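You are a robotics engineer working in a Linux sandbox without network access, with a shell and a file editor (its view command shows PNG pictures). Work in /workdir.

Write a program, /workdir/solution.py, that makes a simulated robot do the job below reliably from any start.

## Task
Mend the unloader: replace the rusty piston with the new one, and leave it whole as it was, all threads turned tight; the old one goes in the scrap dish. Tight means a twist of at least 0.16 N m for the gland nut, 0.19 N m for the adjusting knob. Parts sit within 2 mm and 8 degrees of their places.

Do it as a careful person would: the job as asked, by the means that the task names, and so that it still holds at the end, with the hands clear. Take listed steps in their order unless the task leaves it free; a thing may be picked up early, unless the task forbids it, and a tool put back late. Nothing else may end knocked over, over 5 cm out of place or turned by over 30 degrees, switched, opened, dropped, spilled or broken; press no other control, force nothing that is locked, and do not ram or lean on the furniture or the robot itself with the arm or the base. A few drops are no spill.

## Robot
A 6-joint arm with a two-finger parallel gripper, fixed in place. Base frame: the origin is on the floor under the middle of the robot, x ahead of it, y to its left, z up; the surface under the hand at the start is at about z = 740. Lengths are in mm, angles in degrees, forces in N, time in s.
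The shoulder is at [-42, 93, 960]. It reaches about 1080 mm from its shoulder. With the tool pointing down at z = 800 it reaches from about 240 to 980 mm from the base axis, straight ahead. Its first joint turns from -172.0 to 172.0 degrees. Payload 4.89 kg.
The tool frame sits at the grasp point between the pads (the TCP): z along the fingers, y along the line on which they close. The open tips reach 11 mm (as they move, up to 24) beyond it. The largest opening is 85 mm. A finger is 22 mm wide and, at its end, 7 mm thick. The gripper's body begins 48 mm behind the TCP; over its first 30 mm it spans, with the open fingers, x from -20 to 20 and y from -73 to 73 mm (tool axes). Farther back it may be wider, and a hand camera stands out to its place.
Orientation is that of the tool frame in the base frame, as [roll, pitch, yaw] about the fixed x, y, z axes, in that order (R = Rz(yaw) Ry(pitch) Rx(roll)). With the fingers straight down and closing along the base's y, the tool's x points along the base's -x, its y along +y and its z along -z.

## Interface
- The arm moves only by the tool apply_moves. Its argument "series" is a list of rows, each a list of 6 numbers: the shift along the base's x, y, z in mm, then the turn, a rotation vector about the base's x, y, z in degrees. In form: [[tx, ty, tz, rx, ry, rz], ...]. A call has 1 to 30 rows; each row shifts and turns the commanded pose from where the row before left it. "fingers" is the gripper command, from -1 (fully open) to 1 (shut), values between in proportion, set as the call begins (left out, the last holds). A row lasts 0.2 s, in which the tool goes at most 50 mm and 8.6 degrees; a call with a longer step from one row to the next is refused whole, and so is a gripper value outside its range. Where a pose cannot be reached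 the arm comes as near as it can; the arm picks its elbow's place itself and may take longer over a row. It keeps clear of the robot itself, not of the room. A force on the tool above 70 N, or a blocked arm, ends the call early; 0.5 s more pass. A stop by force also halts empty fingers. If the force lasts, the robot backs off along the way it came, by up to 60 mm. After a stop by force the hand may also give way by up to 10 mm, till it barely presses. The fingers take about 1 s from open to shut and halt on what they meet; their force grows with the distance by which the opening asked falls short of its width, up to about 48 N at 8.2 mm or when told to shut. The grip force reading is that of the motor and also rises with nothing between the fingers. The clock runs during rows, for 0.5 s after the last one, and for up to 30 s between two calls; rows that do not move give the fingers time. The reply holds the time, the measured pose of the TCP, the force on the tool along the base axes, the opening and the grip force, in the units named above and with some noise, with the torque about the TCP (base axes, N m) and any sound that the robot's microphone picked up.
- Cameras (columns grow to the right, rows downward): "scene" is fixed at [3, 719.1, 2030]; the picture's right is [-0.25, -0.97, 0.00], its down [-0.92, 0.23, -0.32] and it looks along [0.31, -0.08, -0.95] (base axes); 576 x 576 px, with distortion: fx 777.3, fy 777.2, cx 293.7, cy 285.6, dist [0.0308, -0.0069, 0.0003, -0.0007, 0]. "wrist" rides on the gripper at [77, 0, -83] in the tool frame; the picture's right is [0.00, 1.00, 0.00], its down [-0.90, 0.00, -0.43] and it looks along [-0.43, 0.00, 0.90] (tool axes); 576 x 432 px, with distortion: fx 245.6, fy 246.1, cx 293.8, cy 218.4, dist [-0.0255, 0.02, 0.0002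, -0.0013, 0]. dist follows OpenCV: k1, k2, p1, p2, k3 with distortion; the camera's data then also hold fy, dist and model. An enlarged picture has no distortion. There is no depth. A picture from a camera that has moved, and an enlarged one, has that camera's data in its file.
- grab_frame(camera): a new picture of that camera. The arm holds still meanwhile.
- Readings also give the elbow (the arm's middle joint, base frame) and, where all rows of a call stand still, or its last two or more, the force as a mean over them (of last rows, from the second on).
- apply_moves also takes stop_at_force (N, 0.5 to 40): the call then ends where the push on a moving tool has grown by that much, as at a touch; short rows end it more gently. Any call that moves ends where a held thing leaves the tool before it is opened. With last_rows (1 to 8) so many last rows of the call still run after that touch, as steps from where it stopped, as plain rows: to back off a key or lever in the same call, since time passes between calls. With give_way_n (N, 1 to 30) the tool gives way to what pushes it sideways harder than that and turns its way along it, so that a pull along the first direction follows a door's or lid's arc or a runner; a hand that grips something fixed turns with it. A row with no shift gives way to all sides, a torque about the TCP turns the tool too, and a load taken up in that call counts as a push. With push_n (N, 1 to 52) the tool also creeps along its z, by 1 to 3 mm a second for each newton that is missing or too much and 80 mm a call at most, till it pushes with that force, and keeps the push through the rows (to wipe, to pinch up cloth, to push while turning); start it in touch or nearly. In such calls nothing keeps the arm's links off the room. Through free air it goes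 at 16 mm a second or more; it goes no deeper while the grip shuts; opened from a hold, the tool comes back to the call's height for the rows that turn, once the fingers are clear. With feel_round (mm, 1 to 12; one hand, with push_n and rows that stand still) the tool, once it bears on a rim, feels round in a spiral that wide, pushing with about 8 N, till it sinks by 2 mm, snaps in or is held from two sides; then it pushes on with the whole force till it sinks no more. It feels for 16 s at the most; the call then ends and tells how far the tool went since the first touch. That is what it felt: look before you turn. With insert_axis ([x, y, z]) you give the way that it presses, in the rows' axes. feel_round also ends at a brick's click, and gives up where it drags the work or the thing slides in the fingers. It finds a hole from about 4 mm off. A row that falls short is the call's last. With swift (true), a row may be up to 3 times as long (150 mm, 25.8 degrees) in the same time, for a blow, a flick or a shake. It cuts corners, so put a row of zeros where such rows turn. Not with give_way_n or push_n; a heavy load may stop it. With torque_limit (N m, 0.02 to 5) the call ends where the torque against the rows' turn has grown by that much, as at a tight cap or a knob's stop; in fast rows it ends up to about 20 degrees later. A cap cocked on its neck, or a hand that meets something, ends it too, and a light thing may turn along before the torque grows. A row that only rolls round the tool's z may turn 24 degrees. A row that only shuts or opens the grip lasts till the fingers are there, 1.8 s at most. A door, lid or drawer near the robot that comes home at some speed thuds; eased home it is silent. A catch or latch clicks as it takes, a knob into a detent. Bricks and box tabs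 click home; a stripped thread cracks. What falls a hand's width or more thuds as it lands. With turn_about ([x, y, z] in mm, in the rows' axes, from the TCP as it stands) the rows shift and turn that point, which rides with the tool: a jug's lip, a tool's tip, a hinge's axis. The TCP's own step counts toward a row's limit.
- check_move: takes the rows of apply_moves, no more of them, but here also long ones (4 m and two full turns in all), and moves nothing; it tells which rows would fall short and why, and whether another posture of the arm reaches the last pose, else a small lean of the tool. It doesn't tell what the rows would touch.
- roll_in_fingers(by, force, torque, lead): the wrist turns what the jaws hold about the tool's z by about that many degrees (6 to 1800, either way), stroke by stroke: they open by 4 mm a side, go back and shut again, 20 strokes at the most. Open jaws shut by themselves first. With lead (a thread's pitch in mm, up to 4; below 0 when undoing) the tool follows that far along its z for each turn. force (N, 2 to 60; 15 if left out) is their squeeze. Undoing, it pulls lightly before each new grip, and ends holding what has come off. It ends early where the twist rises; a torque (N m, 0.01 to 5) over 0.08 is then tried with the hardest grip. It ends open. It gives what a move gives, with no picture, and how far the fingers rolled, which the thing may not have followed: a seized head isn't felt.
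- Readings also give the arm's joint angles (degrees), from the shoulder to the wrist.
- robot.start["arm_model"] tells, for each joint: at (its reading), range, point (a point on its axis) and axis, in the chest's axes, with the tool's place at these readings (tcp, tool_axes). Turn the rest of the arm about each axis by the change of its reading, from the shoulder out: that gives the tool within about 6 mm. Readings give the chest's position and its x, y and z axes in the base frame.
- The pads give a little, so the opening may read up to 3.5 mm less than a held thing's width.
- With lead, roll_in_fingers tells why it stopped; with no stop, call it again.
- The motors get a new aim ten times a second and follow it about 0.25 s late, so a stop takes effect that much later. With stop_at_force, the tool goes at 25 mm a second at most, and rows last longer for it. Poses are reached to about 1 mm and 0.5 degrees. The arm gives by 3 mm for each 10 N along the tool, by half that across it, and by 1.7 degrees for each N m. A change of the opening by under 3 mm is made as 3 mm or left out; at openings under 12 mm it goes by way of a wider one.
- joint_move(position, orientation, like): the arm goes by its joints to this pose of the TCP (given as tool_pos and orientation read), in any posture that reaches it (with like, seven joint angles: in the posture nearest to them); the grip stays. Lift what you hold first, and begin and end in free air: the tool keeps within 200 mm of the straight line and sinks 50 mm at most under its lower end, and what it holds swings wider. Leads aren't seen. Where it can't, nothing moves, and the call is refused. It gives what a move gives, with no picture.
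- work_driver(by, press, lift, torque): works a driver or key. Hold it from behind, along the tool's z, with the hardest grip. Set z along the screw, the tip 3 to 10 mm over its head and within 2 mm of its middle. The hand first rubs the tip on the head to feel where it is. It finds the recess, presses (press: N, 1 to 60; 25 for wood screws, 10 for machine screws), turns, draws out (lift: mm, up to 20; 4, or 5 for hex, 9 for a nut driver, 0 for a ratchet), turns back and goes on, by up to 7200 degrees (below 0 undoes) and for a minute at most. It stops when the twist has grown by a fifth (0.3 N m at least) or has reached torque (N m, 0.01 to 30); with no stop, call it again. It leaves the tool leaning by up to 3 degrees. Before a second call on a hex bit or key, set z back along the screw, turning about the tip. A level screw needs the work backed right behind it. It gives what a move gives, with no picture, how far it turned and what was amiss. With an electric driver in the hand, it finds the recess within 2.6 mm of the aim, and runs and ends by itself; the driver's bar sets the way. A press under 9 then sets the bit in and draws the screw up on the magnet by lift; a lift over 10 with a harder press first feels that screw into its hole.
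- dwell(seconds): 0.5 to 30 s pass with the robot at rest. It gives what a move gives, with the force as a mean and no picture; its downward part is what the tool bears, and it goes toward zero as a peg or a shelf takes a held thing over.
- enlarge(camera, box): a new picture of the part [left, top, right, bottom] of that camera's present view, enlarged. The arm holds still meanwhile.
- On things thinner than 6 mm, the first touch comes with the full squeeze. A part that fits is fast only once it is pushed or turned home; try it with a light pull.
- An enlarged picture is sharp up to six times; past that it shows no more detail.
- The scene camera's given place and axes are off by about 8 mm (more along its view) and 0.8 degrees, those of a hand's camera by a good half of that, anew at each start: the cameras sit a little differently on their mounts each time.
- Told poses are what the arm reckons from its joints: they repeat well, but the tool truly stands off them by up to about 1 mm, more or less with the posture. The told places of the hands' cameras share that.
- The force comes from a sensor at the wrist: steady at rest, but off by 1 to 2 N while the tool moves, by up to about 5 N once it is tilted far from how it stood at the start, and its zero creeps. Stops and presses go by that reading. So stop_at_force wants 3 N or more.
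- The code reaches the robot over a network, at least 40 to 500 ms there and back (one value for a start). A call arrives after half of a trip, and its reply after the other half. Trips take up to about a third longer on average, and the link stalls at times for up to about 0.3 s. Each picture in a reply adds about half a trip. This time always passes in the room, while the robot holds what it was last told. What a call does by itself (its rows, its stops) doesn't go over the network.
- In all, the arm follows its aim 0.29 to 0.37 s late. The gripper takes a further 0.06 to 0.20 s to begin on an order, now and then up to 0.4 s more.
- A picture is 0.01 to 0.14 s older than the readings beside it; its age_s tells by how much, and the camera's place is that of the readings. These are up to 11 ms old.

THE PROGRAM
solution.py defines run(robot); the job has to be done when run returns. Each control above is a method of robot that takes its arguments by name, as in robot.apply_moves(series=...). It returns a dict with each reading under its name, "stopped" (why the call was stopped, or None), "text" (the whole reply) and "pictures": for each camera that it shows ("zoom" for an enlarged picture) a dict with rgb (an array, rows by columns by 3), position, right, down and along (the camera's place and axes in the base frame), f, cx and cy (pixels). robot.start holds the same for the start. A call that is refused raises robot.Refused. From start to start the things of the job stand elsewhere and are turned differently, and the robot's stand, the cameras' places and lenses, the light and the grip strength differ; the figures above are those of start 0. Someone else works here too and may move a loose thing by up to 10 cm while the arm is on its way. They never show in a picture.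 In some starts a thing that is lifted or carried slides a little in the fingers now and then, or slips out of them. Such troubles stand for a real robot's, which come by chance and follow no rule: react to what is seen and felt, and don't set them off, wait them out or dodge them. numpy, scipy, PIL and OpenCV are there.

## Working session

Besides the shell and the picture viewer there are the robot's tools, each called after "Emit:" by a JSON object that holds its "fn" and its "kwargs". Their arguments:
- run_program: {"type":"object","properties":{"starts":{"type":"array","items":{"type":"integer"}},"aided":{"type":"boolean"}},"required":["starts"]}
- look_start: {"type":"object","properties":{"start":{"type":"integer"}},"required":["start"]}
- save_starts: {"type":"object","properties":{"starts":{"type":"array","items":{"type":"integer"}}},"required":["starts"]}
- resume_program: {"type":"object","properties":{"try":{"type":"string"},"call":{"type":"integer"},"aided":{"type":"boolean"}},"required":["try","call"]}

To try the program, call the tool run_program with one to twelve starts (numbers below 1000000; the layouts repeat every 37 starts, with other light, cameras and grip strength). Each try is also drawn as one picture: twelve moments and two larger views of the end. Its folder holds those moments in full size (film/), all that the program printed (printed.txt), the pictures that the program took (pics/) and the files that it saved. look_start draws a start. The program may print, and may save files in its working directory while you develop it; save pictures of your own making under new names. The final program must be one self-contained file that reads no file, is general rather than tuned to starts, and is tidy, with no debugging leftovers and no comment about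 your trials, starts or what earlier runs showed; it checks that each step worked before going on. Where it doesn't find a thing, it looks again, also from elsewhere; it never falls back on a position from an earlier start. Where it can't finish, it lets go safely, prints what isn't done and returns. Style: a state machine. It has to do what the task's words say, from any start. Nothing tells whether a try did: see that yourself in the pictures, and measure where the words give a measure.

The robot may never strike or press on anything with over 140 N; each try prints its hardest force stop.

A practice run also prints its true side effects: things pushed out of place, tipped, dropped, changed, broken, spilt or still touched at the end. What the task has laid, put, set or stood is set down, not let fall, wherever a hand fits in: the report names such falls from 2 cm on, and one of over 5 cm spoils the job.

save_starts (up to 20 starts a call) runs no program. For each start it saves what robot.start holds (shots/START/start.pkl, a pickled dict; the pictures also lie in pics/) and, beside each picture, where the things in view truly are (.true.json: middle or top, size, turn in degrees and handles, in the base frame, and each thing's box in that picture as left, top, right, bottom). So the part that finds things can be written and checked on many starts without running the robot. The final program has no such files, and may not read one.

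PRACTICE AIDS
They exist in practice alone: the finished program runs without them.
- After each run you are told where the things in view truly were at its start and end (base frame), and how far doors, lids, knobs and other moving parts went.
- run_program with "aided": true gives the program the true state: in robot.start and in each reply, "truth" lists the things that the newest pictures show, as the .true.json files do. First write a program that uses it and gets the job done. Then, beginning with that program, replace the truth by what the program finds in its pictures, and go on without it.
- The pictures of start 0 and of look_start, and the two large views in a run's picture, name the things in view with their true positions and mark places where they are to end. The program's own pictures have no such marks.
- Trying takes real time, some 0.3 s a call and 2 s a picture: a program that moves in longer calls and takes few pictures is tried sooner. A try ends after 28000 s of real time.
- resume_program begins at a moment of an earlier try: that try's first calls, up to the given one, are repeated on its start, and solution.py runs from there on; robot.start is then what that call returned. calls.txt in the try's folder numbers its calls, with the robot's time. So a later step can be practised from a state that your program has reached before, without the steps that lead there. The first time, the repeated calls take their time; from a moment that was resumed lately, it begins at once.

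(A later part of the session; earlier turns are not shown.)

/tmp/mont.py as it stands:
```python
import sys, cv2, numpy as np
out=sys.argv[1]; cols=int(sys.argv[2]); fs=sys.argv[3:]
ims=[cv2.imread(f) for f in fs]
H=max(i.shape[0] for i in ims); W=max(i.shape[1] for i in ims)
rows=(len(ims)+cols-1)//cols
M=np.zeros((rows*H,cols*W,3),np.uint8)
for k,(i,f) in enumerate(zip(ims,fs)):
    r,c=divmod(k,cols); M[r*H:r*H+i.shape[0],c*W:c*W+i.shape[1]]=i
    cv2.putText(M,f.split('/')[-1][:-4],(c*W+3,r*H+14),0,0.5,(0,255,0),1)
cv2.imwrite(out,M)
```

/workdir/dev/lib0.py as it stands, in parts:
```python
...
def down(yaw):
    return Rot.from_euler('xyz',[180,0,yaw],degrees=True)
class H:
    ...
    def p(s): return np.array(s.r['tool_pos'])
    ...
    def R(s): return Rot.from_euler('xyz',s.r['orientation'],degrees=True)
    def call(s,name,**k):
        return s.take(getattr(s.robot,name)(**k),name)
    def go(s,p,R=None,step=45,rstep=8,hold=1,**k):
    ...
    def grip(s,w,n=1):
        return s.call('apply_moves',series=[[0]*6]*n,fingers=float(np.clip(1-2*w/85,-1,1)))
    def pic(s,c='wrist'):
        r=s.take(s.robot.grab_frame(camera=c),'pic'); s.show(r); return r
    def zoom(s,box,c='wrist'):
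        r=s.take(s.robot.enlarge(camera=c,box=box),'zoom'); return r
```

```bash
cd /workdir; grep -v "   T " runs/005_start0/printed.txt | cut -c1-200;  python3 /tmp/mont.py /tmp/a.png 3 $(ls runs/005_start0/pics/*.png | tail -9)
```

```text
[start] t=313.0 p=[453.7, 730.0, 986.9] o=[-179.6, 0.5, -74.9] F=[0.0, 0.1, -0.1] T=[-0.01, -0.01, 0.02] w=74.3 g=0.0 stop=None pics=['zoom']
      2.28 times; it has an f, cx and cy of its own
[apply_moves] t=317.1 p=[455.5, 729.6, 930.4] o=[-180.0, 0.0, -180.0] F=[-0.2, -0.2, 0.1] T=[0.03, -0.03, 0.02] w=74.3 g=0.0 stop=None pics=[]
[apply_moves] t=318.5 p=[454.3, 730.2, 887.4] o=[-180.0, 0.0, -179.9] F=[-0.1, 0.0, 0.6] T=[0.01, -0.03, 0.03] w=74.3 g=0.0 stop=None pics=[]
[apply_moves] t=321.1 p=[454.3, 730.2, 887.5] o=[-180.0, 0.0, -179.9] F=[0.0, -0.3, 0.5] T=[0.02, -0.03, 0.03] w=49.2 g=23.1 stop=None pics=[]
      mean force: [-0.09, -0.05, 0.61]
[dwell] t=322.4 p=[454.3, 730.2, 887.5] o=[-180.0, 0.0, -179.9] F=[-0.1, -0.2, 0.7] T=[0.01, -0.04, 0.02] w=49.2 g=23.4 stop=None pics=[]
      mean force: [-0.07, -0.13, 0.57]
[apply_moves] t=323.9 p=[454.3, 730.0, 888.4] o=[-180.0, 0.0, -179.9] F=[-0.3, 0.1, 0.5] T=[0.0, -0.06, 0.02] w=49.2 g=23.7 stop=None pics=[]
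      mean force: [-0.11, -0.06, 0.5]
[apply_moves] t=325.4 p=[454.5, 730.2, 889.2] o=[-180.0, 0.0, -179.9] F=[-0.1, -0.1, 0.5] T=[0.02, -0.02, 0.03] w=49.2 g=23.0 stop=None pics=[]
      mean force: [-0.16, -0.07, 0.48]
[apply_moves] t=326.9 p=[454.6, 730.2, 889.9] o=[-180.0, 0.0, -179.9] F=[-0.4, -0.1, -0.5] T=[0.02, -0.06, 0.02] w=49.2 g=23.1 stop=None pics=[]
      mean force: [-0.15, -0.13, -0.19]
[apply_moves] t=328.4 p=[454.5, 730.0, 890.7] o=[-180.0, 0.0, -179.9] F=[-0.4, -0.2, -0.5] T=[0.02, -0.06, 0.02] w=49.2 g=23.0 stop=None pics=[]
      mean force: [-0.1, -0.1, -0.46]
[apply_moves] t=334.0 p=[454.9, 730.5, 981.5] o=[-180.0, 0.0, -179.9] F=[-0.3, 0.2, -0.9] T=[-0.02, -0.06, 0.0] w=49.2 g=23.5 stop=None pics=[]
      mean force: [-0.42, -0.01, -0.71]
[apply_moves] t=336.1 p=[421.7, 806.0, 982.8] o=[179.9, 0.0, -179.9] F=[0.1, 0.0, -0.4] T=[0.0, 0.01, 0.01] w=49.2 g=22.8 stop=None pics=[]
      out of reach, approached as far as the arm can: row 3 (row 3: joint 3 at its end (1 is at the shoulder); short by 23.0 mm and 0.0 degrees)
[apply_moves] t=338.2 p=[400.8, 855.1, 835.2] o=[179.6, 0.2, -179.9] F=[-0.1, 0.4, -0.4] T=[-0.05, -0.02, 0.02] w=49.2 g=23.7 stop=None pics=[]
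      out of reach, approached as far as the arm can: row 4 (row 4: joint 3 at its end (1 is at the shoulder); short by 11.0 mm and 0.0 degrees)
[apply_moves] t=343.1 p=[401.0, 855.0, 815.3] o=[179.6, 0.2, -179.9] F=[-0.3, -0.1, -0.1] T=[0.02, -0.04, 0.03] w=49.2 g=23.5 stop=None pics=[]
[dwell] t=344.4 p=[400.9, 854.9, 815.2] o=[179.6, 0.2, -179.9] F=[-0.3, -0.2, -0.2] T=[0.03, -0.04, 0.03] w=49.2 g=23.6 stop=None pics=[]
      mean force: [-0.26, -0.04, -0.11]
[dwell] t=345.6 p=[400.9, 854.9, 815.2] o=[179.6, 0.2, -179.9] F=[-0.3, -0.1, -0.2] T=[0.03, -0.05, 0.02] w=49.2 g=22.4 stop=None pics=[]
      mean force: [-0.27, -0.03, -0.13]
[apply_moves] t=347.6 p=[400.9, 854.9, 815.2] o=[179.6, 0.1, -179.9] F=[-0.2, -0.2, 0.5] T=[0.04, -0.03, 0.02] w=85.1 g=0.0 stop=None pics=[]
      mean force: [-0.25, -0.03, 0.5]
[apply_moves] t=349.0 p=[400.5, 853.3, 854.4] o=[179.2, 0.2, -179.9] F=[-0.3, 0.4, -0.1] T=[-0.05, -0.05, 0.01] w=85.1 g=0.0 stop=None pics=[]
      out of reach, approached as far as the arm can: row 2 (row 2: joint 3 at its end (1 is at the shoulder); short by 40.0 mm and 0.0 degrees)
[apply_moves] t=351.4 p=[455.0, 730.0, 930.6] o=[179.8, 0.0, 179.7] F=[-0.2, 0.0, 0.2] T=[0.01, -0.03, 0.0] w=85.1 g=0.0 stop=None pics=[]
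[apply_moves] t=353.6 p=[454.6, 729.8, 899.8] o=[-179.7, -0.1, 179.7] F=[-0.3, 0.3, 0.5] T=[-0.04, -0.04, 0.02] w=85.1 g=0.0 stop=None pics=[]
[apply_moves] t=355.7 p=[454.9, 730.0, 930.3] o=[180.0, 0.5, -179.7] F=[0.1, 0.3, 0.2] T=[-0.04, 0.02, 0.02] w=85.1 g=0.0 stop=None pics=[]
[apply_moves] t=357.2 p=[400.4, 730.0, 930.2] o=[179.8, 0.0, -179.7] F=[0.2, 0.3, 0.1] T=[-0.02, 0.03, 0.01] w=85.1 g=0.1 stop=None pics=[]
[apply_moves] t=359.1 p=[370.1, 730.6, 869.5] o=[-180.0, 24.7, 179.9] F=[-0.6, -0.4, 0.5] T=[0.06, -0.06, 0.03] w=85.1 g=0.1 stop=None pics=[]
```

View /tmp/a.png

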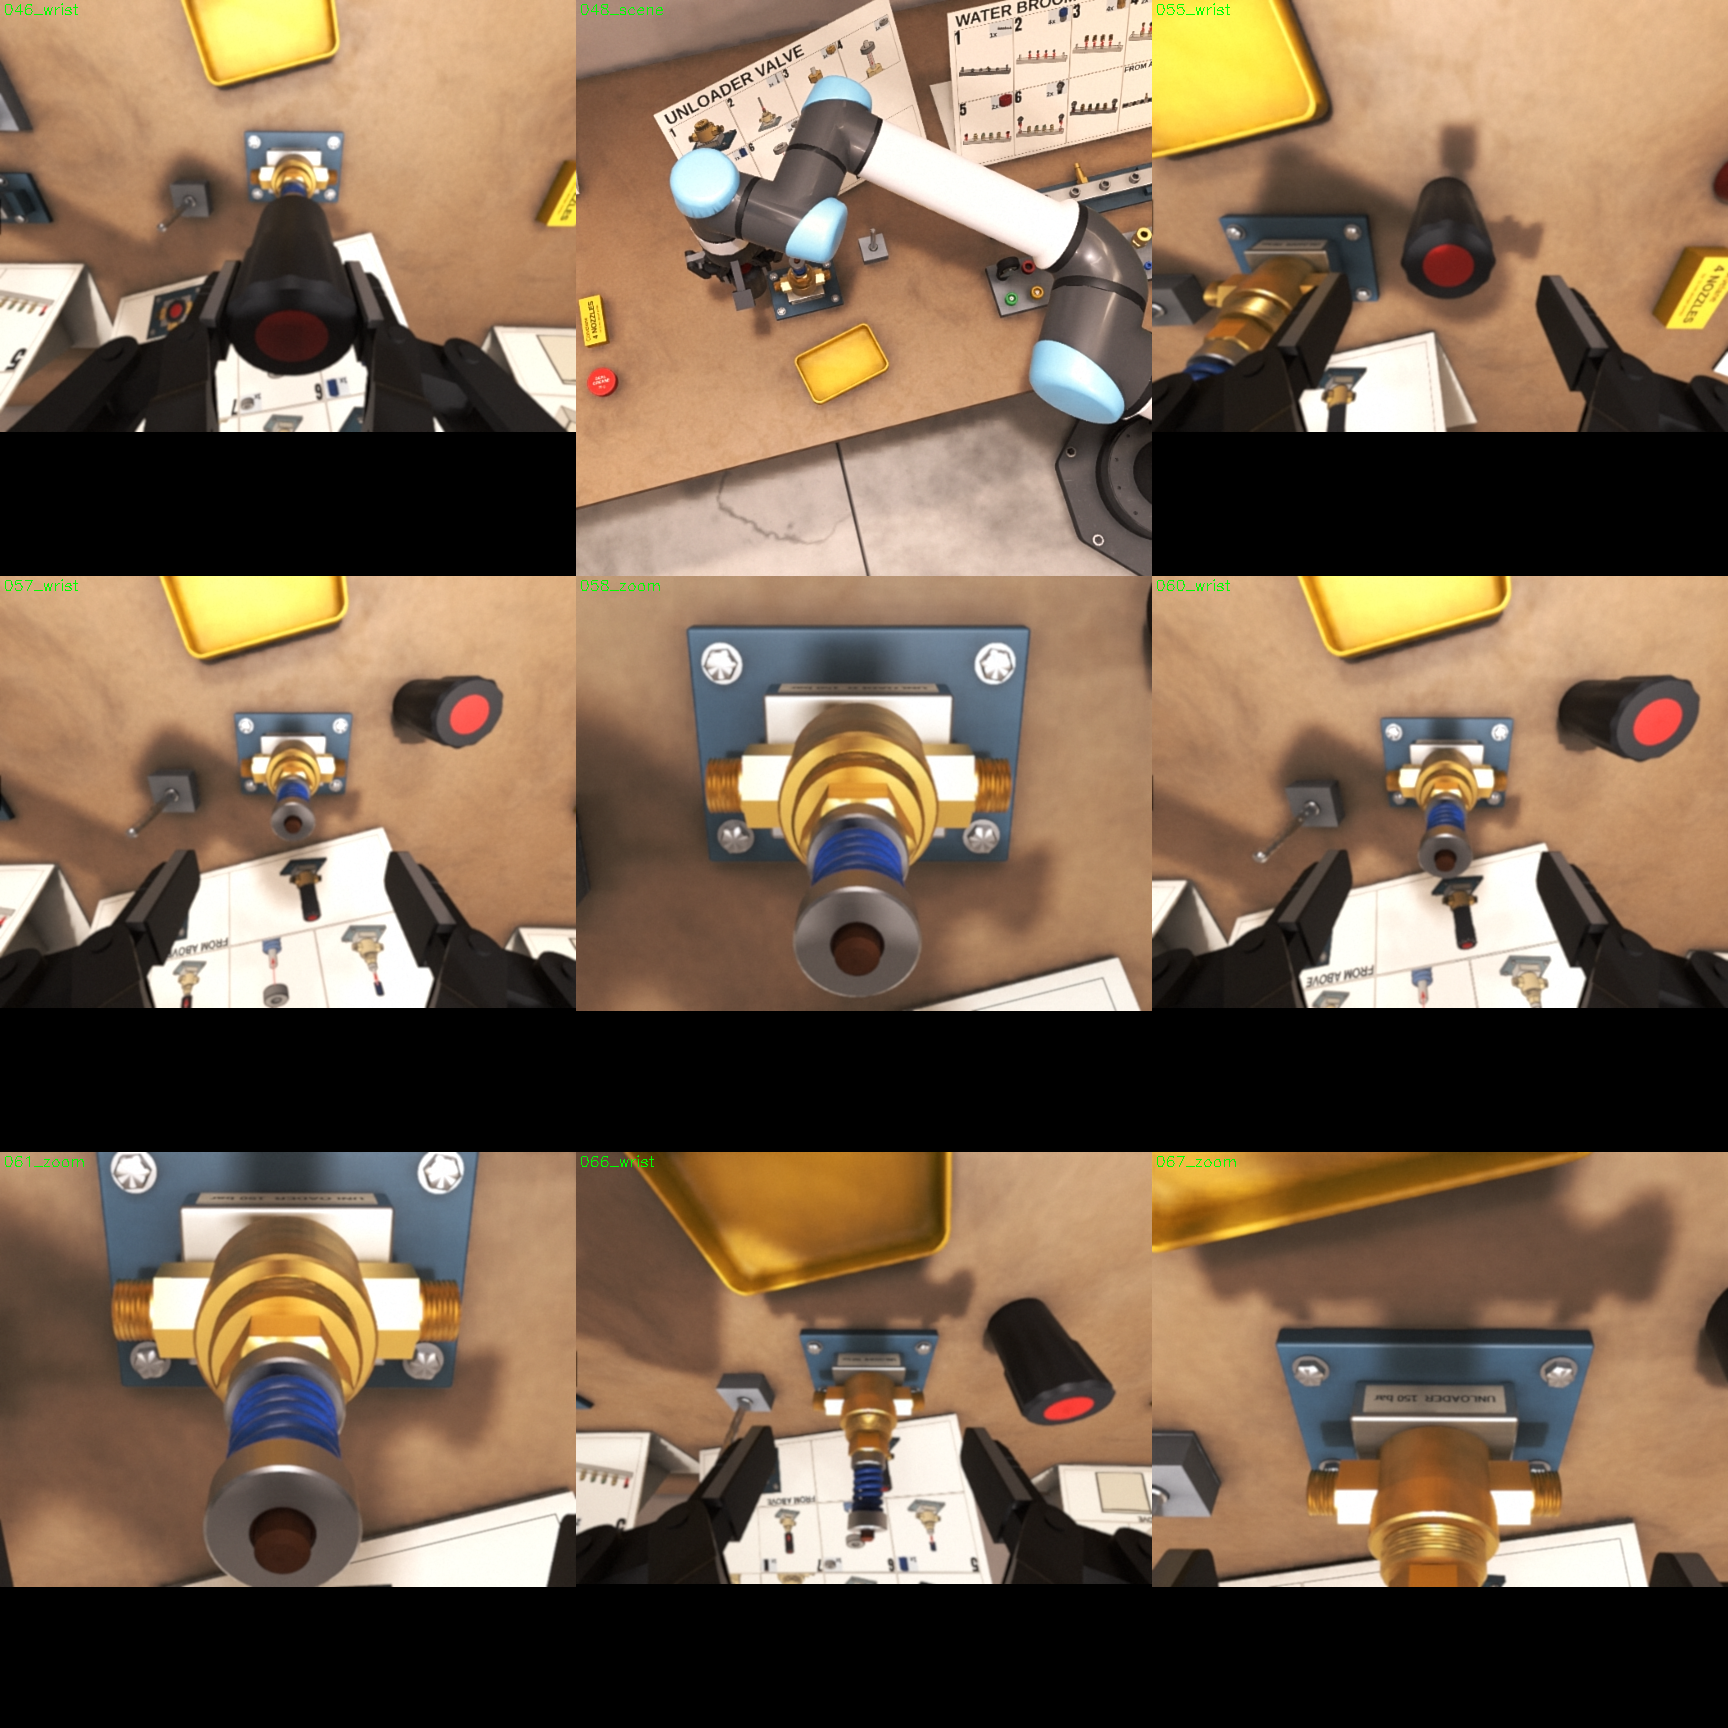

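```bash
cd /workdir; tail -1 runs/005_start0/calls.txt; cat >> dev/lib0.py <<'EOF'
    def fine(s,p,R,n=4,**k):
        s.go(p,R,**k)
        for i in range(n):
            e=np.array(p,float)-s.p; w=(R*s.R.inv()).as_rotvec(degrees=True)
            if np.linalg.norm(e)<0.3 and np.linalg.norm(w)<0.25: break
            s.call('apply_moves',series=[list(np.r_[e,w]*0.8),[0]*6])
    def touch(s,d,f=3,step=1.0):
        n=min(30,math.ceil(d/step))
        return s.call('apply_moves',series=[[0,0,-d/n,0,0,0]]*n,stop_at_force=f)
    def up(s,d,step=10,**k):
        n=math.ceil(abs(d)/step)
        return s.call('apply_moves',series=[[0,0,d/n,0,0,0]]*n+[[0]*6]*2,**k)
    def spin(s,a,dz=0,step=20,**k):
        n=math.ceil(abs(a)/step)
        return s.call('apply_moves',series=[[0,0,dz/n,0,0,a/n]]*n,**k)
EOF
cat dev/lib0.py > solution.py; cat >> solution.py <<'EOF'
def run(robot):
    h=H(robot)
    D=down(180)
    h.go([370,730,930],D)
    h.go([380,600,900],D)
    h.go([380,600,790],D)
    print('servo')
    for i in range(2): h.call('apply_moves',series=[[0]*6])
    for i in range(5): h.call('apply_moves',series=[[0.3,0,0,0,0,0],[0]*6])
    for i in range(5): h.call('apply_moves',series=[[-0.3,0,0,0,0,0],[0]*6])
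    for w in (85,26,0):
        h.grip(w,2)
        h.touch(h.p[2]-(745 if w==85 else 758),3,1.5)
        h.call('dwell',seconds=0.5)
        h.call('apply_moves',series=[[0]*6]*3)
        h.up(1);h.up(1)
        h.up(15)
    h.grip(45,2)
    h.go([380,600,930],D)
    for name,zg,w,spot,foot in (('w1',901,26,(400,560),875),('spring',877,22,(390,620),845),('w2',862,26,(330,560),836)):
        print('=====',name)
        h.go([455,730,930],D)
        h.fine([455,730,zg],D)
        h.grip(w-6,2)
        h.zoom([220,200,370,350])
        h.up(894-foot,step=4,stop_at_force=10)
        h.zoom([220,200,370,350])
        h.go([spot[0],spot[1],h.p[2]],D)
        h.go([spot[0],spot[1],zg-foot+748],D)
        h.touch(12,3,0.7)
        h.call('dwell',seconds=0.5)
        h.grip(45,2)
        h.up(40,20)
        h.pic()
        h.go([spot[0],spot[1],930],D)
    h.go([455,730,930],D)
    h.pic();h.zoom([220,120,370,270])
    h.fine([455,730,860],D)
    h.pic();h.zoom([220,170,370,320])
EOF
```

```text
56 359.8 s enlarge
```

Emit:
{"fn": "resume_program", "kwargs": {"try": "005_start0", "call": 56, "aided": true}}

```text
start 0: the program ran to its end; ended at 523 s after 102 calls; force stops 0; side effects: none; picture: runs/006_start0/film.png
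truly, at the start (base frame, mm): new piston middle [495.0, 595.0, 790.0], turned -90.0 degrees; adjusting knob middle [455.0, 730.0, 853.0], turned -90.0 degrees; scrap top [304.0, 699.0, 744.0], turned 103.0 degrees; swivel castor middle [389.0, 386.0, 790.0], turned -90.0 degrees; green nozzle middle [341.0, 389.0, 757.0], turned -90.0 degrees; yellow nozzle middle [341.0, 343.0, 757.0], turned -90.0 degrees; height spacer middle [389.0, 343.0, 764.0], turned -90.0 degrees; quick coupler middle [389.0, 297.0, 775.0], turned -90.0 degrees; jet strainer middle [341.0, 297.0, 756.0], turned -90.0 degrees; quick coupler middle [389.0, 251.0, 775.0], turned -90.0 degrees; jet strainer middle [341.0, 251.0, 756.0], turned -90.0 degrees; scrap dish middle [304.0, 699.0, 752.0], turned 103.0 degrees
truly, at the end (base frame, mm): new piston middle [495.0, 595.0, 790.0], turned -90.0 degrees; spring washer middle [330.0, 560.0, 744.0], turned -90.0 degrees; valve spring middle [391.0, 621.0, 755.0], turned -90.0 degrees; spring washer middle [400.0, 560.0, 744.0], turned -90.0 degrees; gland nut middle [455.0, 730.0, 827.0], turned -90.0 degrees; adjusting knob middle [401.0, 856.0, 783.0], turned -103.0 degrees; rusty piston middle [455.0, 730.0, 843.0], turned -90.0 degrees; scrap top [304.0, 699.0, 744.0], turned 103.0 degrees; scrap dish middle [304.0, 699.0, 752.0], turned 103.0 degrees; valve leaflet middle [703.0, 672.0, 873.0], turned -72.0 degrees; swivel castor middle [389.0, 386.0, 790.0], turned -90.0 degrees; green nozzle middle [341.0, 389.0, 757.0], turned -90.0 degrees; nozzle pack middle [485.0, 1095.0, 749.0], turned 0.0 degrees; grease tin middle [375.0, 1095.0, 749.0], turned -90.0 degrees; height spacer middle [389.0, 343.0, 764.0], turned -90.0 degrees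; yellow nozzle middle [341.0, 343.0, 757.0], turned -90.0 degrees
truly, parts that move: service kit box right side turns from 90 (shut) to 0 (open) degrees: 0 at the start, 0 to 0 on the way, 0 at the end; service kit box right back ear turns from 90 (shut) to 0 (open) degrees: 0 at the start, 0 to 0 on the way, 0 at the end; service kit box right front ear turns from 90 (shut) to 0 (open) degrees: -0 at the start, -0 to -0 on the way, -0 at the end; service kit box right lid wing turns from 90 (shut) to 0 (open) degrees: 0 at the start, 0 to 0 on the way, 0 at the end
 836.0]}
   T {'name': 'adjusting knob', 'centre': [401.0, 856.0, 783.0], 'size': [51.0, 51.0, 86.0], 'yaw': -103.0, 'tilt': 0, 'foot_top_z': [740.0, 826.0]}
   T {'name': 'rusty piston', 'centre': [455.0, 730.0, 843.0], 'size': [15.0, 15.0, 95.0], 'yaw': -90.0, 'tilt': 0, 'foot_top_z': [795.0, 890.0]}
   T {'name': 'scrap', 'top': [304.0, 699.0, 744.0], 'size': [134.0, 84.0], 'yaw': 103.0}
   T {'name': 'scrap dish', 'centre': [304.0, 699.0, 752.0], 'size': [140.0, 90.0, 25.0], 'yaw': 103.0, 'tilt': 0, 'foot_top_z': [740.0, 765.0]}
[apply_moves] t=517.3 p=[454.2, 730.4, 860.3] o=[180.0, 0.3, 179.8] F=[0.1, 0.7, 0.3] T=[-0.09, 0.0, 0.01] w=44.9 g=0.1 stop=None pics=[]
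[apply_moves] t=518.6 p=[455.2, 729.8, 860.2] o=[179.8, -0.2, -179.7] F=[-0.2, 0.5, 0.4] T=[-0.08, -0.03, 0.03] w=44.9 g=0.0 stop=None pics=[]
[apply_moves] t=519.9 p=[455.1, 729.9, 860.2] o=[179.9, 0.3, 179.8] F=[-0.2, 0.4, 0.3] T=[-0.05, -0.04, 0.02] w=44.9 g=0.0 stop=None pics=[]
[apply_moves] t=521.3 p=[455.2, 729.9, 859.8] o=[-179.7, -0.3, 179.8] F=[-0.3, 0.5, 0.0] T=[-0.07, -0.05, 0.0] w=44.9 g=0.1 stop=None pics=[]
[apply_moves] t=522.6 p=[455.2, 729.9, 859.8] o=[179.8, -0.2, -179.7] F=[-0.3, 0.0, -0.3] T=[0.01, -0.04, 0.0] w=44.9 g=0.0 stop=None pics=[]
   T {'name': 'new piston', 'centre': [495.0, 595.0, 790.0], 'size': [15.0, 15.0, 95.0], 'yaw': -90.0, 'tilt': 0, 'foot_top_z': [743.0, 838.0]}
   T {'name': 'spring washer', 'centre': [330.0, 560.0, 744.0], 'size': [26.0, 26.0, 9.0], 'yaw': -90.0, 'tilt': 0, 'foot_top_z': [740.0, 749.0]}
   T {'name': 'valve spring', 'centre': [391.0, 621.0, 755.0], 'size': [22.0, 22.0, 30.0], 'yaw': -90.0, 'tilt': 0, 'foot_top_z': [740.0, 770.0]}
   T {'name': 'spring washer', 'centre': [400.0, 560.0, 744.0], 'size': [26.0, 26.0, 9.0], 'yaw': -90.0, 'tilt': 0, 'foot_top_z': [740.0, 749.0]}
   T {'name': 'gland nut', 'centre': [455.0, 730.0, 827.0], 'size': [27.0, 31.0, 19.0], 'yaw': -90.0, 'tilt': 0, 'foot_top_z': [817.0, 836.0]}
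   T {'name': 'adjusting knob', 'centre': [401.0, 856.0, 783.0], 'size': [51.0, 51.0, 86.0], 'yaw': -103.0, 'tilt': 0, 'foot_top_z': [740.0, 826.0]}
   T {'name': 'rusty piston', 'centre': [455.0, 730.0, 843.0], 'size': [15.0, 15.0, 95.0], 'yaw': -90.0, 'tilt': 0, 'foot_top_z': [795.0, 890.0]}
   T {'name': 'scrap', 'top': [304.0, 699.0, 744.0], 'size': [134.0, 84.0], 'yaw': 103.0}
   T {'name': 'scrap dish', 'centre': [304.0, 699.0, 752.0], 'size': [140.0, 90.0, 25.0], 'yaw': 103.0, 'tilt': 0, 'foot_top_z': [740.0, 765.0]}
```

```bash
cd /workdir; grep -v "   T " runs/006_start0/printed.txt | grep -v "times;" | sed 's/apply_moves/m/; s/stop=None//; s/pics=.*//' | awk '/mean force/{printf "%s", $0; next}{printf "\n%s", $0}' | sed 's/  */ /g' | cut -c1-230;  python3 /tmp/mont.py /tmp/a.png 3 $(ls runs/006_start0/pics/*.png | tail -13 | grep -E "zoom" ) $(ls runs/006_start0/pics/*wrist.png | tail -3 | head -1)
```

```text
[start] t=359.8 p=[370.1, 730.7, 869.2] o=[-180.0, 24.7, -180.0] F=[-0.2, -0.2, 0.5] T=[0.04, -0.03, 0.03] w=85.1 g=0.0 
[m] t=361.9 p=[369.9, 728.9, 930.6] o=[-179.9, 0.3, 179.5] F=[-0.2, 0.4, -0.2] T=[-0.06, -0.03, 0.01] w=85.1 g=0.0 
[m] t=363.6 p=[380.1, 600.7, 899.8] o=[179.9, -0.2, -179.9] F=[-0.4, -0.1, -0.1] T=[0.02, -0.06, 0.0] w=85.1 g=0.0 
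[m] t=365.3 p=[380.1, 599.6, 789.8] o=[180.0, -0.2, -179.9] F=[-0.6, -0.1, 0.4] T=[0.01, -0.09, 0.01] w=85.1 g=0.2 
servo
[m] t=366.4 p=[380.0, 599.7, 789.7] o=[180.0, -0.2, -179.9] F=[-0.3, 0.0, 0.3] T=[0.01, -0.06, 0.01] w=85.1 g=0.0 mean force: [-0.39, 0.13, 0.29]
[m] t=367.6 p=[380.0, 599.7, 789.8] o=[180.0, -0.2, -179.9] F=[-0.4, 0.3, 0.3] T=[-0.04, -0.08, 0.01] w=85.1 g=0.1 mean force: [-0.39, 0.13, 0.25]
[m] t=368.9 p=[380.0, 599.7, 789.8] o=[180.0, -0.2, -179.9] F=[-0.4, 0.2, 0.2] T=[-0.02, -0.07, 0.01] w=85.1 g=0.0 
[m] t=370.2 p=[381.0, 599.5, 789.9] o=[180.0, -0.2, -179.9] F=[-0.3, 0.4, 0.1] T=[-0.06, -0.05, 0.02] w=85.1 g=0.1 
[m] t=371.5 p=[381.0, 599.5, 790.0] o=[180.0, -0.2, -179.9] F=[-0.3, 0.4, 0.3] T=[-0.07, -0.06, 0.01] w=85.1 g=0.0 
[m] t=372.9 p=[381.0, 599.5, 790.0] o=[180.0, -0.2, -179.9] F=[-0.4, 0.3, 0.3] T=[-0.05, -0.07, 0.01] w=85.1 g=0.0 
[m] t=374.2 p=[381.6, 599.8, 790.0] o=[180.0, -0.2, -179.9] F=[-0.4, 0.6, 0.7] T=[-0.08, -0.07, 0.01] w=85.1 g=0.0 
[m] t=375.5 p=[381.6, 599.8, 790.0] o=[180.0, -0.2, -179.9] F=[-0.6, 0.5, 0.7] T=[-0.09, -0.08, 0.01] w=85.1 g=0.1 
[m] t=376.9 p=[381.5, 599.8, 790.0] o=[180.0, -0.2, -179.9] F=[-0.5, 0.6, 0.6] T=[-0.08, -0.08, 0.01] w=85.1 g=0.1 
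[m] t=378.2 p=[380.7, 600.3, 790.0] o=[180.0, -0.2, -179.9] F=[-0.5, 0.3, 0.4] T=[-0.03, -0.07, 0.02] w=85.1 g=0.0 
[m] t=379.5 p=[380.7, 600.2, 790.0] o=[180.0, -0.2, -179.9] F=[-0.4, 0.3, 0.4] T=[-0.03, -0.06, 0.01] w=85.1 g=0.1 
[m] t=380.8 p=[380.8, 600.2, 790.0] o=[180.0, -0.2, -179.9] F=[-0.6, 0.2, 0.3] T=[-0.03, -0.08, 0.01] w=85.1 g=0.1 
[m] t=382.1 p=[380.7, 600.2, 790.0] o=[180.0, -0.2, -179.9] F=[-0.5, 0.2, 0.2] T=[-0.02, -0.08, 0.02] w=85.1 g=0.1 mean force: [-0.48, 0.24, 0.29]
[m] t=388.7 p=[380.8, 600.2, 750.5] o=[180.0, -0.2, -179.9] F=[0.1, -0.1, 1.0] T=[0.03, -0.02, 0.04] w=85.1 g=0.4 stop=stopped in row 29: the force on the tool changed by as much as was asked; the commanded pose now lies on the ro
 stopped in row 29: the force on the tool changed by as much as was asked; the commanded pose now lies on the row's line, as far along as the tool got
[dwell] t=390.0 p=[380.8, 600.2, 750.5] o=[180.0, -0.2, -179.9] F=[0.1, -0.1, 0.5] T=[0.0, 0.0, 0.01] w=85.1 g=0.1 mean force: [0.09, -0.02, 0.61]
[m] t=391.5 p=[380.8, 600.2, 750.5] o=[180.0, -0.2, -179.9] F=[0.0, -0.1, 0.5] T=[0.0, -0.01, 0.01] w=85.1 g=0.3 mean force: [0.08, -0.06, 0.51]
[m] t=393.1 p=[380.5, 600.1, 751.7] o=[180.0, -0.2, -179.9] F=[-0.1, 0.1, 0.1] T=[0.0, -0.01, 0.01] w=85.1 g=0.2 mean force: [-0.04, 0.1, 0.07]
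[m] t=394.6 p=[380.5, 600.0, 752.6] o=[180.0, -0.2, -179.9] F=[-0.3, 0.2, -0.1] T=[-0.03, -0.04, 0.01] w=85.1 g=0.1 mean force: [-0.19, 0.23, 0.03]
[m] t=396.3 p=[380.4, 599.7, 767.4] o=[180.0, -0.2, -179.9] F=[-0.3, 0.5, -0.5] T=[-0.04, -0.05, 0.0] w=85.1 g=0.0 mean force: [-0.49, 0.2, -0.29]
[m] t=398.4 p=[380.4, 599.7, 767.4] o=[180.0, -0.2, -179.9] F=[-0.5, 0.3, -0.5] T=[-0.04, -0.08, 0.0] w=25.5 g=0.0 mean force: [-0.49, 0.36, -0.36]
[m] t=400.3 p=[380.3, 600.1, 763.6] o=[180.0, -0.2, -179.9] F=[0.0, 0.2, 0.7] T=[-0.01, 0.01, 0.0] w=25.5 g=0.0 stop=stopped in row 6: the force on the tool changed by as much as was asked; the commanded pose now lies on the row's
 stopped in row 6: the force on the tool changed by as much as was asked; the commanded pose now lies on the row's line, as far along as the tool got
[dwell] t=401.6 p=[380.3, 600.1, 763.6] o=[180.0, -0.2, -179.9] F=[0.0, 0.1, 0.6] T=[0.0, 0.0, 0.0] w=25.5 g=0.0 mean force: [0.1, 0.14, 0.4]
[m] t=403.1 p=[380.3, 600.1, 763.6] o=[180.0, -0.2, -179.9] F=[0.1, 0.1, 0.4] T=[0.01, 0.0, 0.01] w=25.5 g=0.0 mean force: [0.07, 0.19, 0.39]
[m] t=404.6 p=[380.5, 599.9, 764.6] o=[180.0, -0.2, -179.9] F=[0.0, 0.1, 0.2] T=[0.01, -0.01, 0.01] w=25.5 g=0.0 mean force: [-0.01, 0.09, 0.02]
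[m] t=406.1 p=[380.3, 600.1, 765.6] o=[180.0, -0.2, -179.9] F=[-0.3, 0.2, 0.0] T=[-0.01, -0.05, 0.01] w=25.5 g=0.1 mean force: [-0.15, 0.17, 0.01]
[m] t=407.9 p=[380.5, 600.1, 780.0] o=[180.0, -0.2, -179.9] F=[-0.5, 0.9, -0.1] T=[-0.12, -0.07, 0.0] w=25.5 g=0.0 mean force: [-0.41, 0.34, -0.06]
[m] t=409.8 p=[380.4, 600.1, 780.5] o=[180.0, -0.2, -179.9] F=[-0.6, 0.3, -0.3] T=[-0.04, -0.09, 0.0] w=0.0 g=38.5 mean force: [-0.6, 0.29, -0.24]
[m] t=413.3 p=[380.2, 599.7, 763.8] o=[180.0, -0.2, -179.9] F=[-0.2, 0.7, 0.4] T=[-0.1, -0.05, 0.04] w=0.0 g=39.0 stop=stopped in row 14: the force on the tool changed by as much as was asked; the commanded pose now lies on the ro
 stopped in row 14: the force on the tool changed by as much as was asked; the commanded pose now lies on the row's line, as far along as the tool got
[dwell] t=414.5 p=[380.2, 599.7, 763.8] o=[180.0, -0.2, -179.9] F=[0.0, 0.6, 0.7] T=[-0.09, 0.01, 0.03] w=0.0 g=38.8 mean force: [-0.15, 0.61, 0.59]
[m] t=416.0 p=[380.2, 599.7, 763.8] o=[180.0, -0.2, -179.9] F=[-0.2, 0.7, 0.7] T=[-0.1, -0.03, 0.03] w=0.0 g=38.6 mean force: [-0.14, 0.66, 0.58]
[m] t=417.6 p=[380.2, 599.8, 764.8] o=[180.0, -0.2, -179.9] F=[-0.1, 0.6, 0.4] T=[-0.08, -0.02, 0.02] w=0.0 g=38.8 mean force: [-0.13, 0.51, 0.34]
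[m] t=419.1 p=[380.1, 599.8, 765.6] o=[180.0, -0.2, -179.9] F=[-0.4, 0.4, -0.1] T=[-0.06, -0.07, 0.01] w=0.0 g=38.2 mean force: [-0.25, 0.29, 0.02]
[m] t=420.8 p=[380.2, 599.9, 780.6] o=[180.0, -0.2, -179.9] F=[0.3, 0.4, -0.3] T=[-0.03, 0.04, 0.02] w=0.0 g=38.4 mean force: [0.11, 0.33, -0.2]
[m] t=422.7 p=[380.1, 599.9, 780.5] o=[180.0, -0.2, -179.9] F=[0.4, 0.2, -0.4] T=[-0.01, 0.06, 0.02] w=45.3 g=0.0 mean force: [0.29, 0.36, -0.29]
[m] t=424.6 p=[380.1, 599.9, 930.1] o=[-179.8, 0.2, -179.9] F=[-0.1, 0.6, -0.1] T=[-0.08, -0.02, 0.01] w=45.3 g=0.1 
===== w1
[m] t=426.6 p=[454.6, 730.6, 929.5] o=[-179.7, 0.2, -179.9] F=[0.1, 0.3, 0.3] T=[-0.02, 0.0, 0.0] w=45.3 g=0.0 
[m] t=427.9 p=[455.3, 729.1, 901.5] o=[179.6, -0.2, -179.9] F=[0.2, 0.4, 0.6] T=[-0.04, 0.02, 0.03] w=45.3 g=0.1 
[m] t=429.2 p=[455.5, 730.2, 900.7] o=[-179.9, -0.3, 179.6] F=[-0.1, 0.5, 0.4] T=[-0.06, -0.02, 0.02] w=45.3 g=0.1 
[m] t=430.5 p=[454.6, 730.1, 901.6] o=[-179.8, 0.2, -179.9] F=[0.0, 0.4, 0.4] T=[-0.04, -0.01, 0.02] w=45.3 g=0.2 
[m] t=431.9 p=[454.8, 730.2, 900.9] o=[179.7, 0.3, -179.9] F=[-0.1, 0.2, 0.4] T=[-0.02, -0.03, 0.02] w=45.3 g=0.1 
[m] t=433.2 p=[455.2, 729.3, 900.7] o=[-179.9, -0.3, -179.9] F=[-0.2, 0.3, 0.1] T=[-0.03, -0.03, 0.02] w=45.3 g=0.0 
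[m] t=435.1 p=[455.2, 729.3, 900.8] o=[-179.9, -0.3, -179.9] F=[-0.2, 0.2, 0.0] T=[-0.03, -0.05, 0.01] w=26.0 g=27.3 mean force: [-0.29, 0.4, 0.12]
[m] t=437.9 p=[455.2, 729.3, 919.7] o=[-179.9, -0.3, -179.9] F=[-0.1, 0.3, -0.6] T=[-0.03, -0.01, 0.0] w=26.0 g=27.5 mean force: [-0.06, 0.35, -0.53]
[m] t=440.2 p=[399.8, 560.3, 920.0] o=[179.9, 0.1, -179.9] F=[0.0, 0.9, -0.1] T=[-0.12, -0.01, 0.01] w=26.0 g=27.7 
[m] t=442.1 p=[400.0, 559.7, 773.8] o=[-179.9, -0.1, 179.6] F=[0.0, 0.3, 0.2] T=[-0.02, 0.0, 0.03] w=26.0 g=27.1 
[m] t=445.7 p=[400.0, 559.7, 765.7] o=[-179.9, -0.1, 179.6] F=[-0.2, 0.3, 0.7] T=[-0.01, -0.04, 0.01] w=26.0 g=27.8 stop=stopped in row 14: the force on the tool changed by as much as was asked; the commanded pose now lies on the 
 stopped in row 14: the force on the tool changed by as much as was asked; the commanded pose now lies on the row's line, as far along as the tool got
[dwell] t=447.0 p=[400.0, 559.7, 765.7] o=[-179.9, -0.1, 179.6] F=[-0.1, 0.4, 0.6] T=[-0.06, -0.02, 0.02] w=26.0 g=28.1 mean force: [-0.13, 0.22, 0.6]
[m] t=448.7 p=[400.0, 559.7, 765.7] o=[-179.9, -0.1, 179.6] F=[-0.1, 0.3, 0.6] T=[-0.04, -0.02, 0.01] w=44.9 g=0.0 mean force: [-0.18, 0.22, 0.56]
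[m] t=450.4 p=[400.0, 559.7, 806.0] o=[-179.9, -0.1, 179.6] F=[-0.1, 0.4, 0.1] T=[-0.06, -0.02, 0.03] w=44.9 g=0.0 mean force: [-0.27, 0.28, 0.24]
[m] t=452.5 p=[399.7, 559.8, 929.4] o=[-180.0, 0.0, -179.9] F=[0.1, 0.5, -0.3] T=[-0.05, 0.01, 0.0] w=44.9 g=0.0 
===== spring
[m] t=454.5 p=[455.3, 730.3, 930.5] o=[-180.0, 0.0, -179.9] F=[-0.1, 0.2, 0.0] T=[-0.03, -0.02, 0.02] w=44.9 g=0.0 
[m] t=456.0 p=[454.9, 730.2, 876.6] o=[-180.0, 0.0, -179.9] F=[-0.2, 0.6, 0.5] T=[-0.08, -0.03, 0.01] w=44.9 g=0.0 
[m] t=457.3 p=[455.0, 730.2, 876.7] o=[179.9, 0.0, -179.9] F=[-0.3, 0.4, 0.4] T=[-0.06, -0.04, 0.02] w=44.9 g=0.1 
[m] t=458.6 p=[455.0, 730.3, 876.7] o=[179.9, 0.0, 179.6] F=[-0.1, 0.5, 0.6] T=[-0.07, -0.02, 0.01] w=44.9 g=0.0 
[m] t=460.0 p=[454.8, 729.2, 878.1] o=[179.9, 0.0, -179.9] F=[0.0, 0.3, 0.0] T=[-0.02, 0.01, 0.02] w=44.9 g=0.1 
[m] t=461.3 p=[454.9, 730.5, 876.9] o=[179.9, 0.0, -179.9] F=[-0.3, 0.3, 0.0] T=[-0.04, -0.04, 0.03] w=44.9 g=0.0 
[m] t=463.2 p=[454.9, 730.4, 877.0] o=[179.9, 0.0, -179.9] F=[0.0, 0.3, 0.2] T=[-0.03, -0.03, 0.02] w=22.1 g=28.1 mean force: [-0.18, 0.22, 0.12]
[m] t=467.6 p=[454.8, 730.6, 926.4] o=[179.9, 0.0, -179.9] F=[0.3, 0.3, -0.4] T=[-0.02, 0.03, 0.01] w=22.1 g=27.5 mean force: [0.04, 0.41, -0.36]
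[m] t=469.7 p=[390.1, 619.4, 925.4] o=[-179.9, 0.0, -179.9] F=[-0.2, 0.6, -0.3] T=[-0.08, -0.03, 0.0] w=22.1 g=27.1 
[m] t=471.6 p=[390.5, 620.4, 780.9] o=[-179.9, 0.0, -179.9] F=[0.0, 0.0, 0.2] T=[0.01, 0.0, 0.02] w=22.1 g=27.2 
[m] t=475.8 p=[390.7, 620.5, 771.9] o=[-179.9, 0.0, -179.9] F=[0.0, 0.4, 0.5] T=[-0.04, -0.01, 0.02] w=22.1 g=27.1 stop=stopped in row 17: the force on the tool changed by as much as was asked; the commanded pose now lies on the r
 stopped in row 17: the force on the tool changed by as much as was asked; the commanded pose now lies on the row's line, as far along as the tool got
[dwell] t=477.1 p=[390.7, 620.5, 771.9] o=[-179.9, 0.0, -179.9] F=[0.0, 0.4, 0.5] T=[-0.05, 0.0, 0.01] w=22.1 g=27.6 mean force: [0.09, 0.49, 0.57]
[m] t=478.8 p=[390.7, 620.5, 771.9] o=[-179.9, 0.0, 179.7] F=[0.3, 0.3, 0.3] T=[-0.05, 0.05, 0.02] w=44.9 g=0.0 mean force: [0.1, 0.42, 0.46]
[m] t=480.5 p=[390.6, 620.4, 811.6] o=[-179.9, 0.0, 179.7] F=[-0.1, 0.6, 0.0] T=[-0.06, -0.01, 0.01] w=44.9 g=0.0 mean force: [-0.19, 0.54, 0.11]
[m] t=482.6 p=[389.4, 619.7, 930.5] o=[179.9, 0.2, -179.8] F=[-0.1, 0.5, -0.1] T=[-0.06, -0.02, 0.0] w=44.9 g=0.0 
===== w2
[m] t=484.3 p=[455.6, 730.4, 929.6] o=[-180.0, -0.4, 179.7] F=[-0.2, 0.4, 0.0] T=[-0.05, -0.03, 0.01] w=44.9 g=0.1 
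[m] t=485.9 p=[454.2, 729.8, 862.2] o=[-179.9, 0.1, -179.8] F=[0.0, 0.5, 0.1] T=[-0.06, -0.01, 0.03] w=44.9 g=0.1 
[m] t=487.2 p=[455.4, 730.3, 861.8] o=[-179.9, 0.1, -179.8] F=[-0.3, 0.7, 0.1] T=[-0.11, -0.05, 0.03] w=44.9 g=0.0 
[m] t=488.5 p=[455.3, 730.4, 861.9] o=[-179.9, 0.1, 179.7] F=[-0.5, 0.8, 0.0] T=[-0.11, -0.06, 0.02] w=44.9 g=0.1 
[m] t=489.9 p=[455.3, 729.4, 862.2] o=[-179.9, 0.1, -179.8] F=[-0.1, 0.5, 0.0] T=[-0.06, -0.01, 0.0] w=44.9 g=0.1 
[m] t=491.2 p=[454.8, 730.3, 861.9] o=[-179.9, 0.1, -179.8] F=[-0.1, 0.2, -0.2] T=[-0.02, -0.02, 0.02] w=44.9 g=0.0 
[m] t=493.1 p=[454.8, 730.4, 862.0] o=[180.0, -0.2, 179.8] F=[-0.3, 0.2, -0.2] T=[-0.01, -0.04, 0.02] w=26.0 g=28.1 mean force: [-0.26, 0.34, -0.16]
[m] t=497.9 p=[454.6, 730.7, 920.4] o=[180.0, -0.2, 179.8] F=[-0.3, 0.6, -0.3] T=[-0.06, -0.05, 0.0] w=26.0 g=27.9 mean force: [-0.3, 0.62, -0.33]
[m] t=500.4 p=[330.3, 559.6, 920.4] o=[179.7, -0.1, -179.7] F=[-0.2, 0.5, -0.1] T=[-0.05, -0.02, 0.02] w=26.0 g=27.2 
[m] t=502.3 p=[329.7, 560.1, 774.1] o=[179.9, 0.3, 179.8] F=[0.0, 0.5, -0.2] T=[-0.08, 0.01, 0.03] w=26.0 g=27.4 
[m] t=506.0 p=[329.7, 560.3, 765.9] o=[179.9, 0.3, 179.8] F=[-0.1, 0.9, 0.3] T=[-0.11, -0.04, 0.02] w=26.0 g=28.1 stop=stopped in row 14: the force on the tool changed by as much as was asked; the commanded pose now lies on the ro
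 stopped in row 14: the force on the tool changed by as much as was asked; the commanded pose now lies on the row's line, as far along as the tool got
[dwell] t=507.2 p=[329.7, 560.3, 765.9] o=[179.9, 0.3, 179.8] F=[-0.2, 0.6, 0.1] T=[-0.08, -0.04, 0.02] w=26.0 g=27.7 mean force: [-0.25, 0.66, 0.3]
[m] t=509.0 p=[329.7, 560.3, 765.9] o=[179.9, 0.3, 179.8] F=[-0.1, 0.7, 0.4] T=[-0.09, -0.04, 0.01] w=44.9 g=0.1 mean force: [-0.21, 0.62, 0.31]
[m] t=510.7 p=[329.7, 560.3, 805.9] o=[179.9, 0.3, 179.8] F=[-0.4, 0.8, -0.7] T=[-0.12, -0.06, 0.01] w=44.9 g=0.1 mean force: [-0.29, 0.41, -0.35]
[m] t=512.8 p=[329.6, 560.1, 930.3] o=[-180.0, -0.2, -179.7] F=[-0.2, 0.5, -0.7] T=[-0.07, -0.03, 0.0] w=44.9 g=0.0 
[m] t=515.0 p=[456.0, 729.7, 929.4] o=[-179.8, 0.0, 179.8] F=[0.0, -0.4, 0.0] T=[0.04, -0.04, 0.0] w=44.9 g=0.1 
[m] t=517.3 p=[454.2, 730.4, 860.3] o=[180.0, 0.3, 179.8] F=[0.1, 0.7, 0.3] T=[-0.09, 0.0, 0.01] w=44.9 g=0.1 
[m] t=518.6 p=[455.2, 729.8, 860.2] o=[179.8, -0.2, -179.7] F=[-0.2, 0.5, 0.4] T=[-0.08, -0.03, 0.03] w=44.9 g=0.0 
[m] t=519.9 p=[455.1, 729.9, 860.2] o=[179.9, 0.3, 179.8] F=[-0.2, 0.4, 0.3] T=[-0.05, -0.04, 0.02] w=44.9 g=0.0 
[m] t=521.3 p=[455.2, 729.9, 859.8] o=[-179.7, -0.3, 179.8] F=[-0.3, 0.5, 0.0] T=[-0.07, -0.05, 0.0] w=44.9 g=0.1 
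[m] t=522.6 p=[455.2, 729.9, 859.8] o=[179.8, -0.2, -179.7] F=[-0.3, 0.0, -0.3] T=[0.01, -0.04, 0.0] w=44.9 g=0.0 
```

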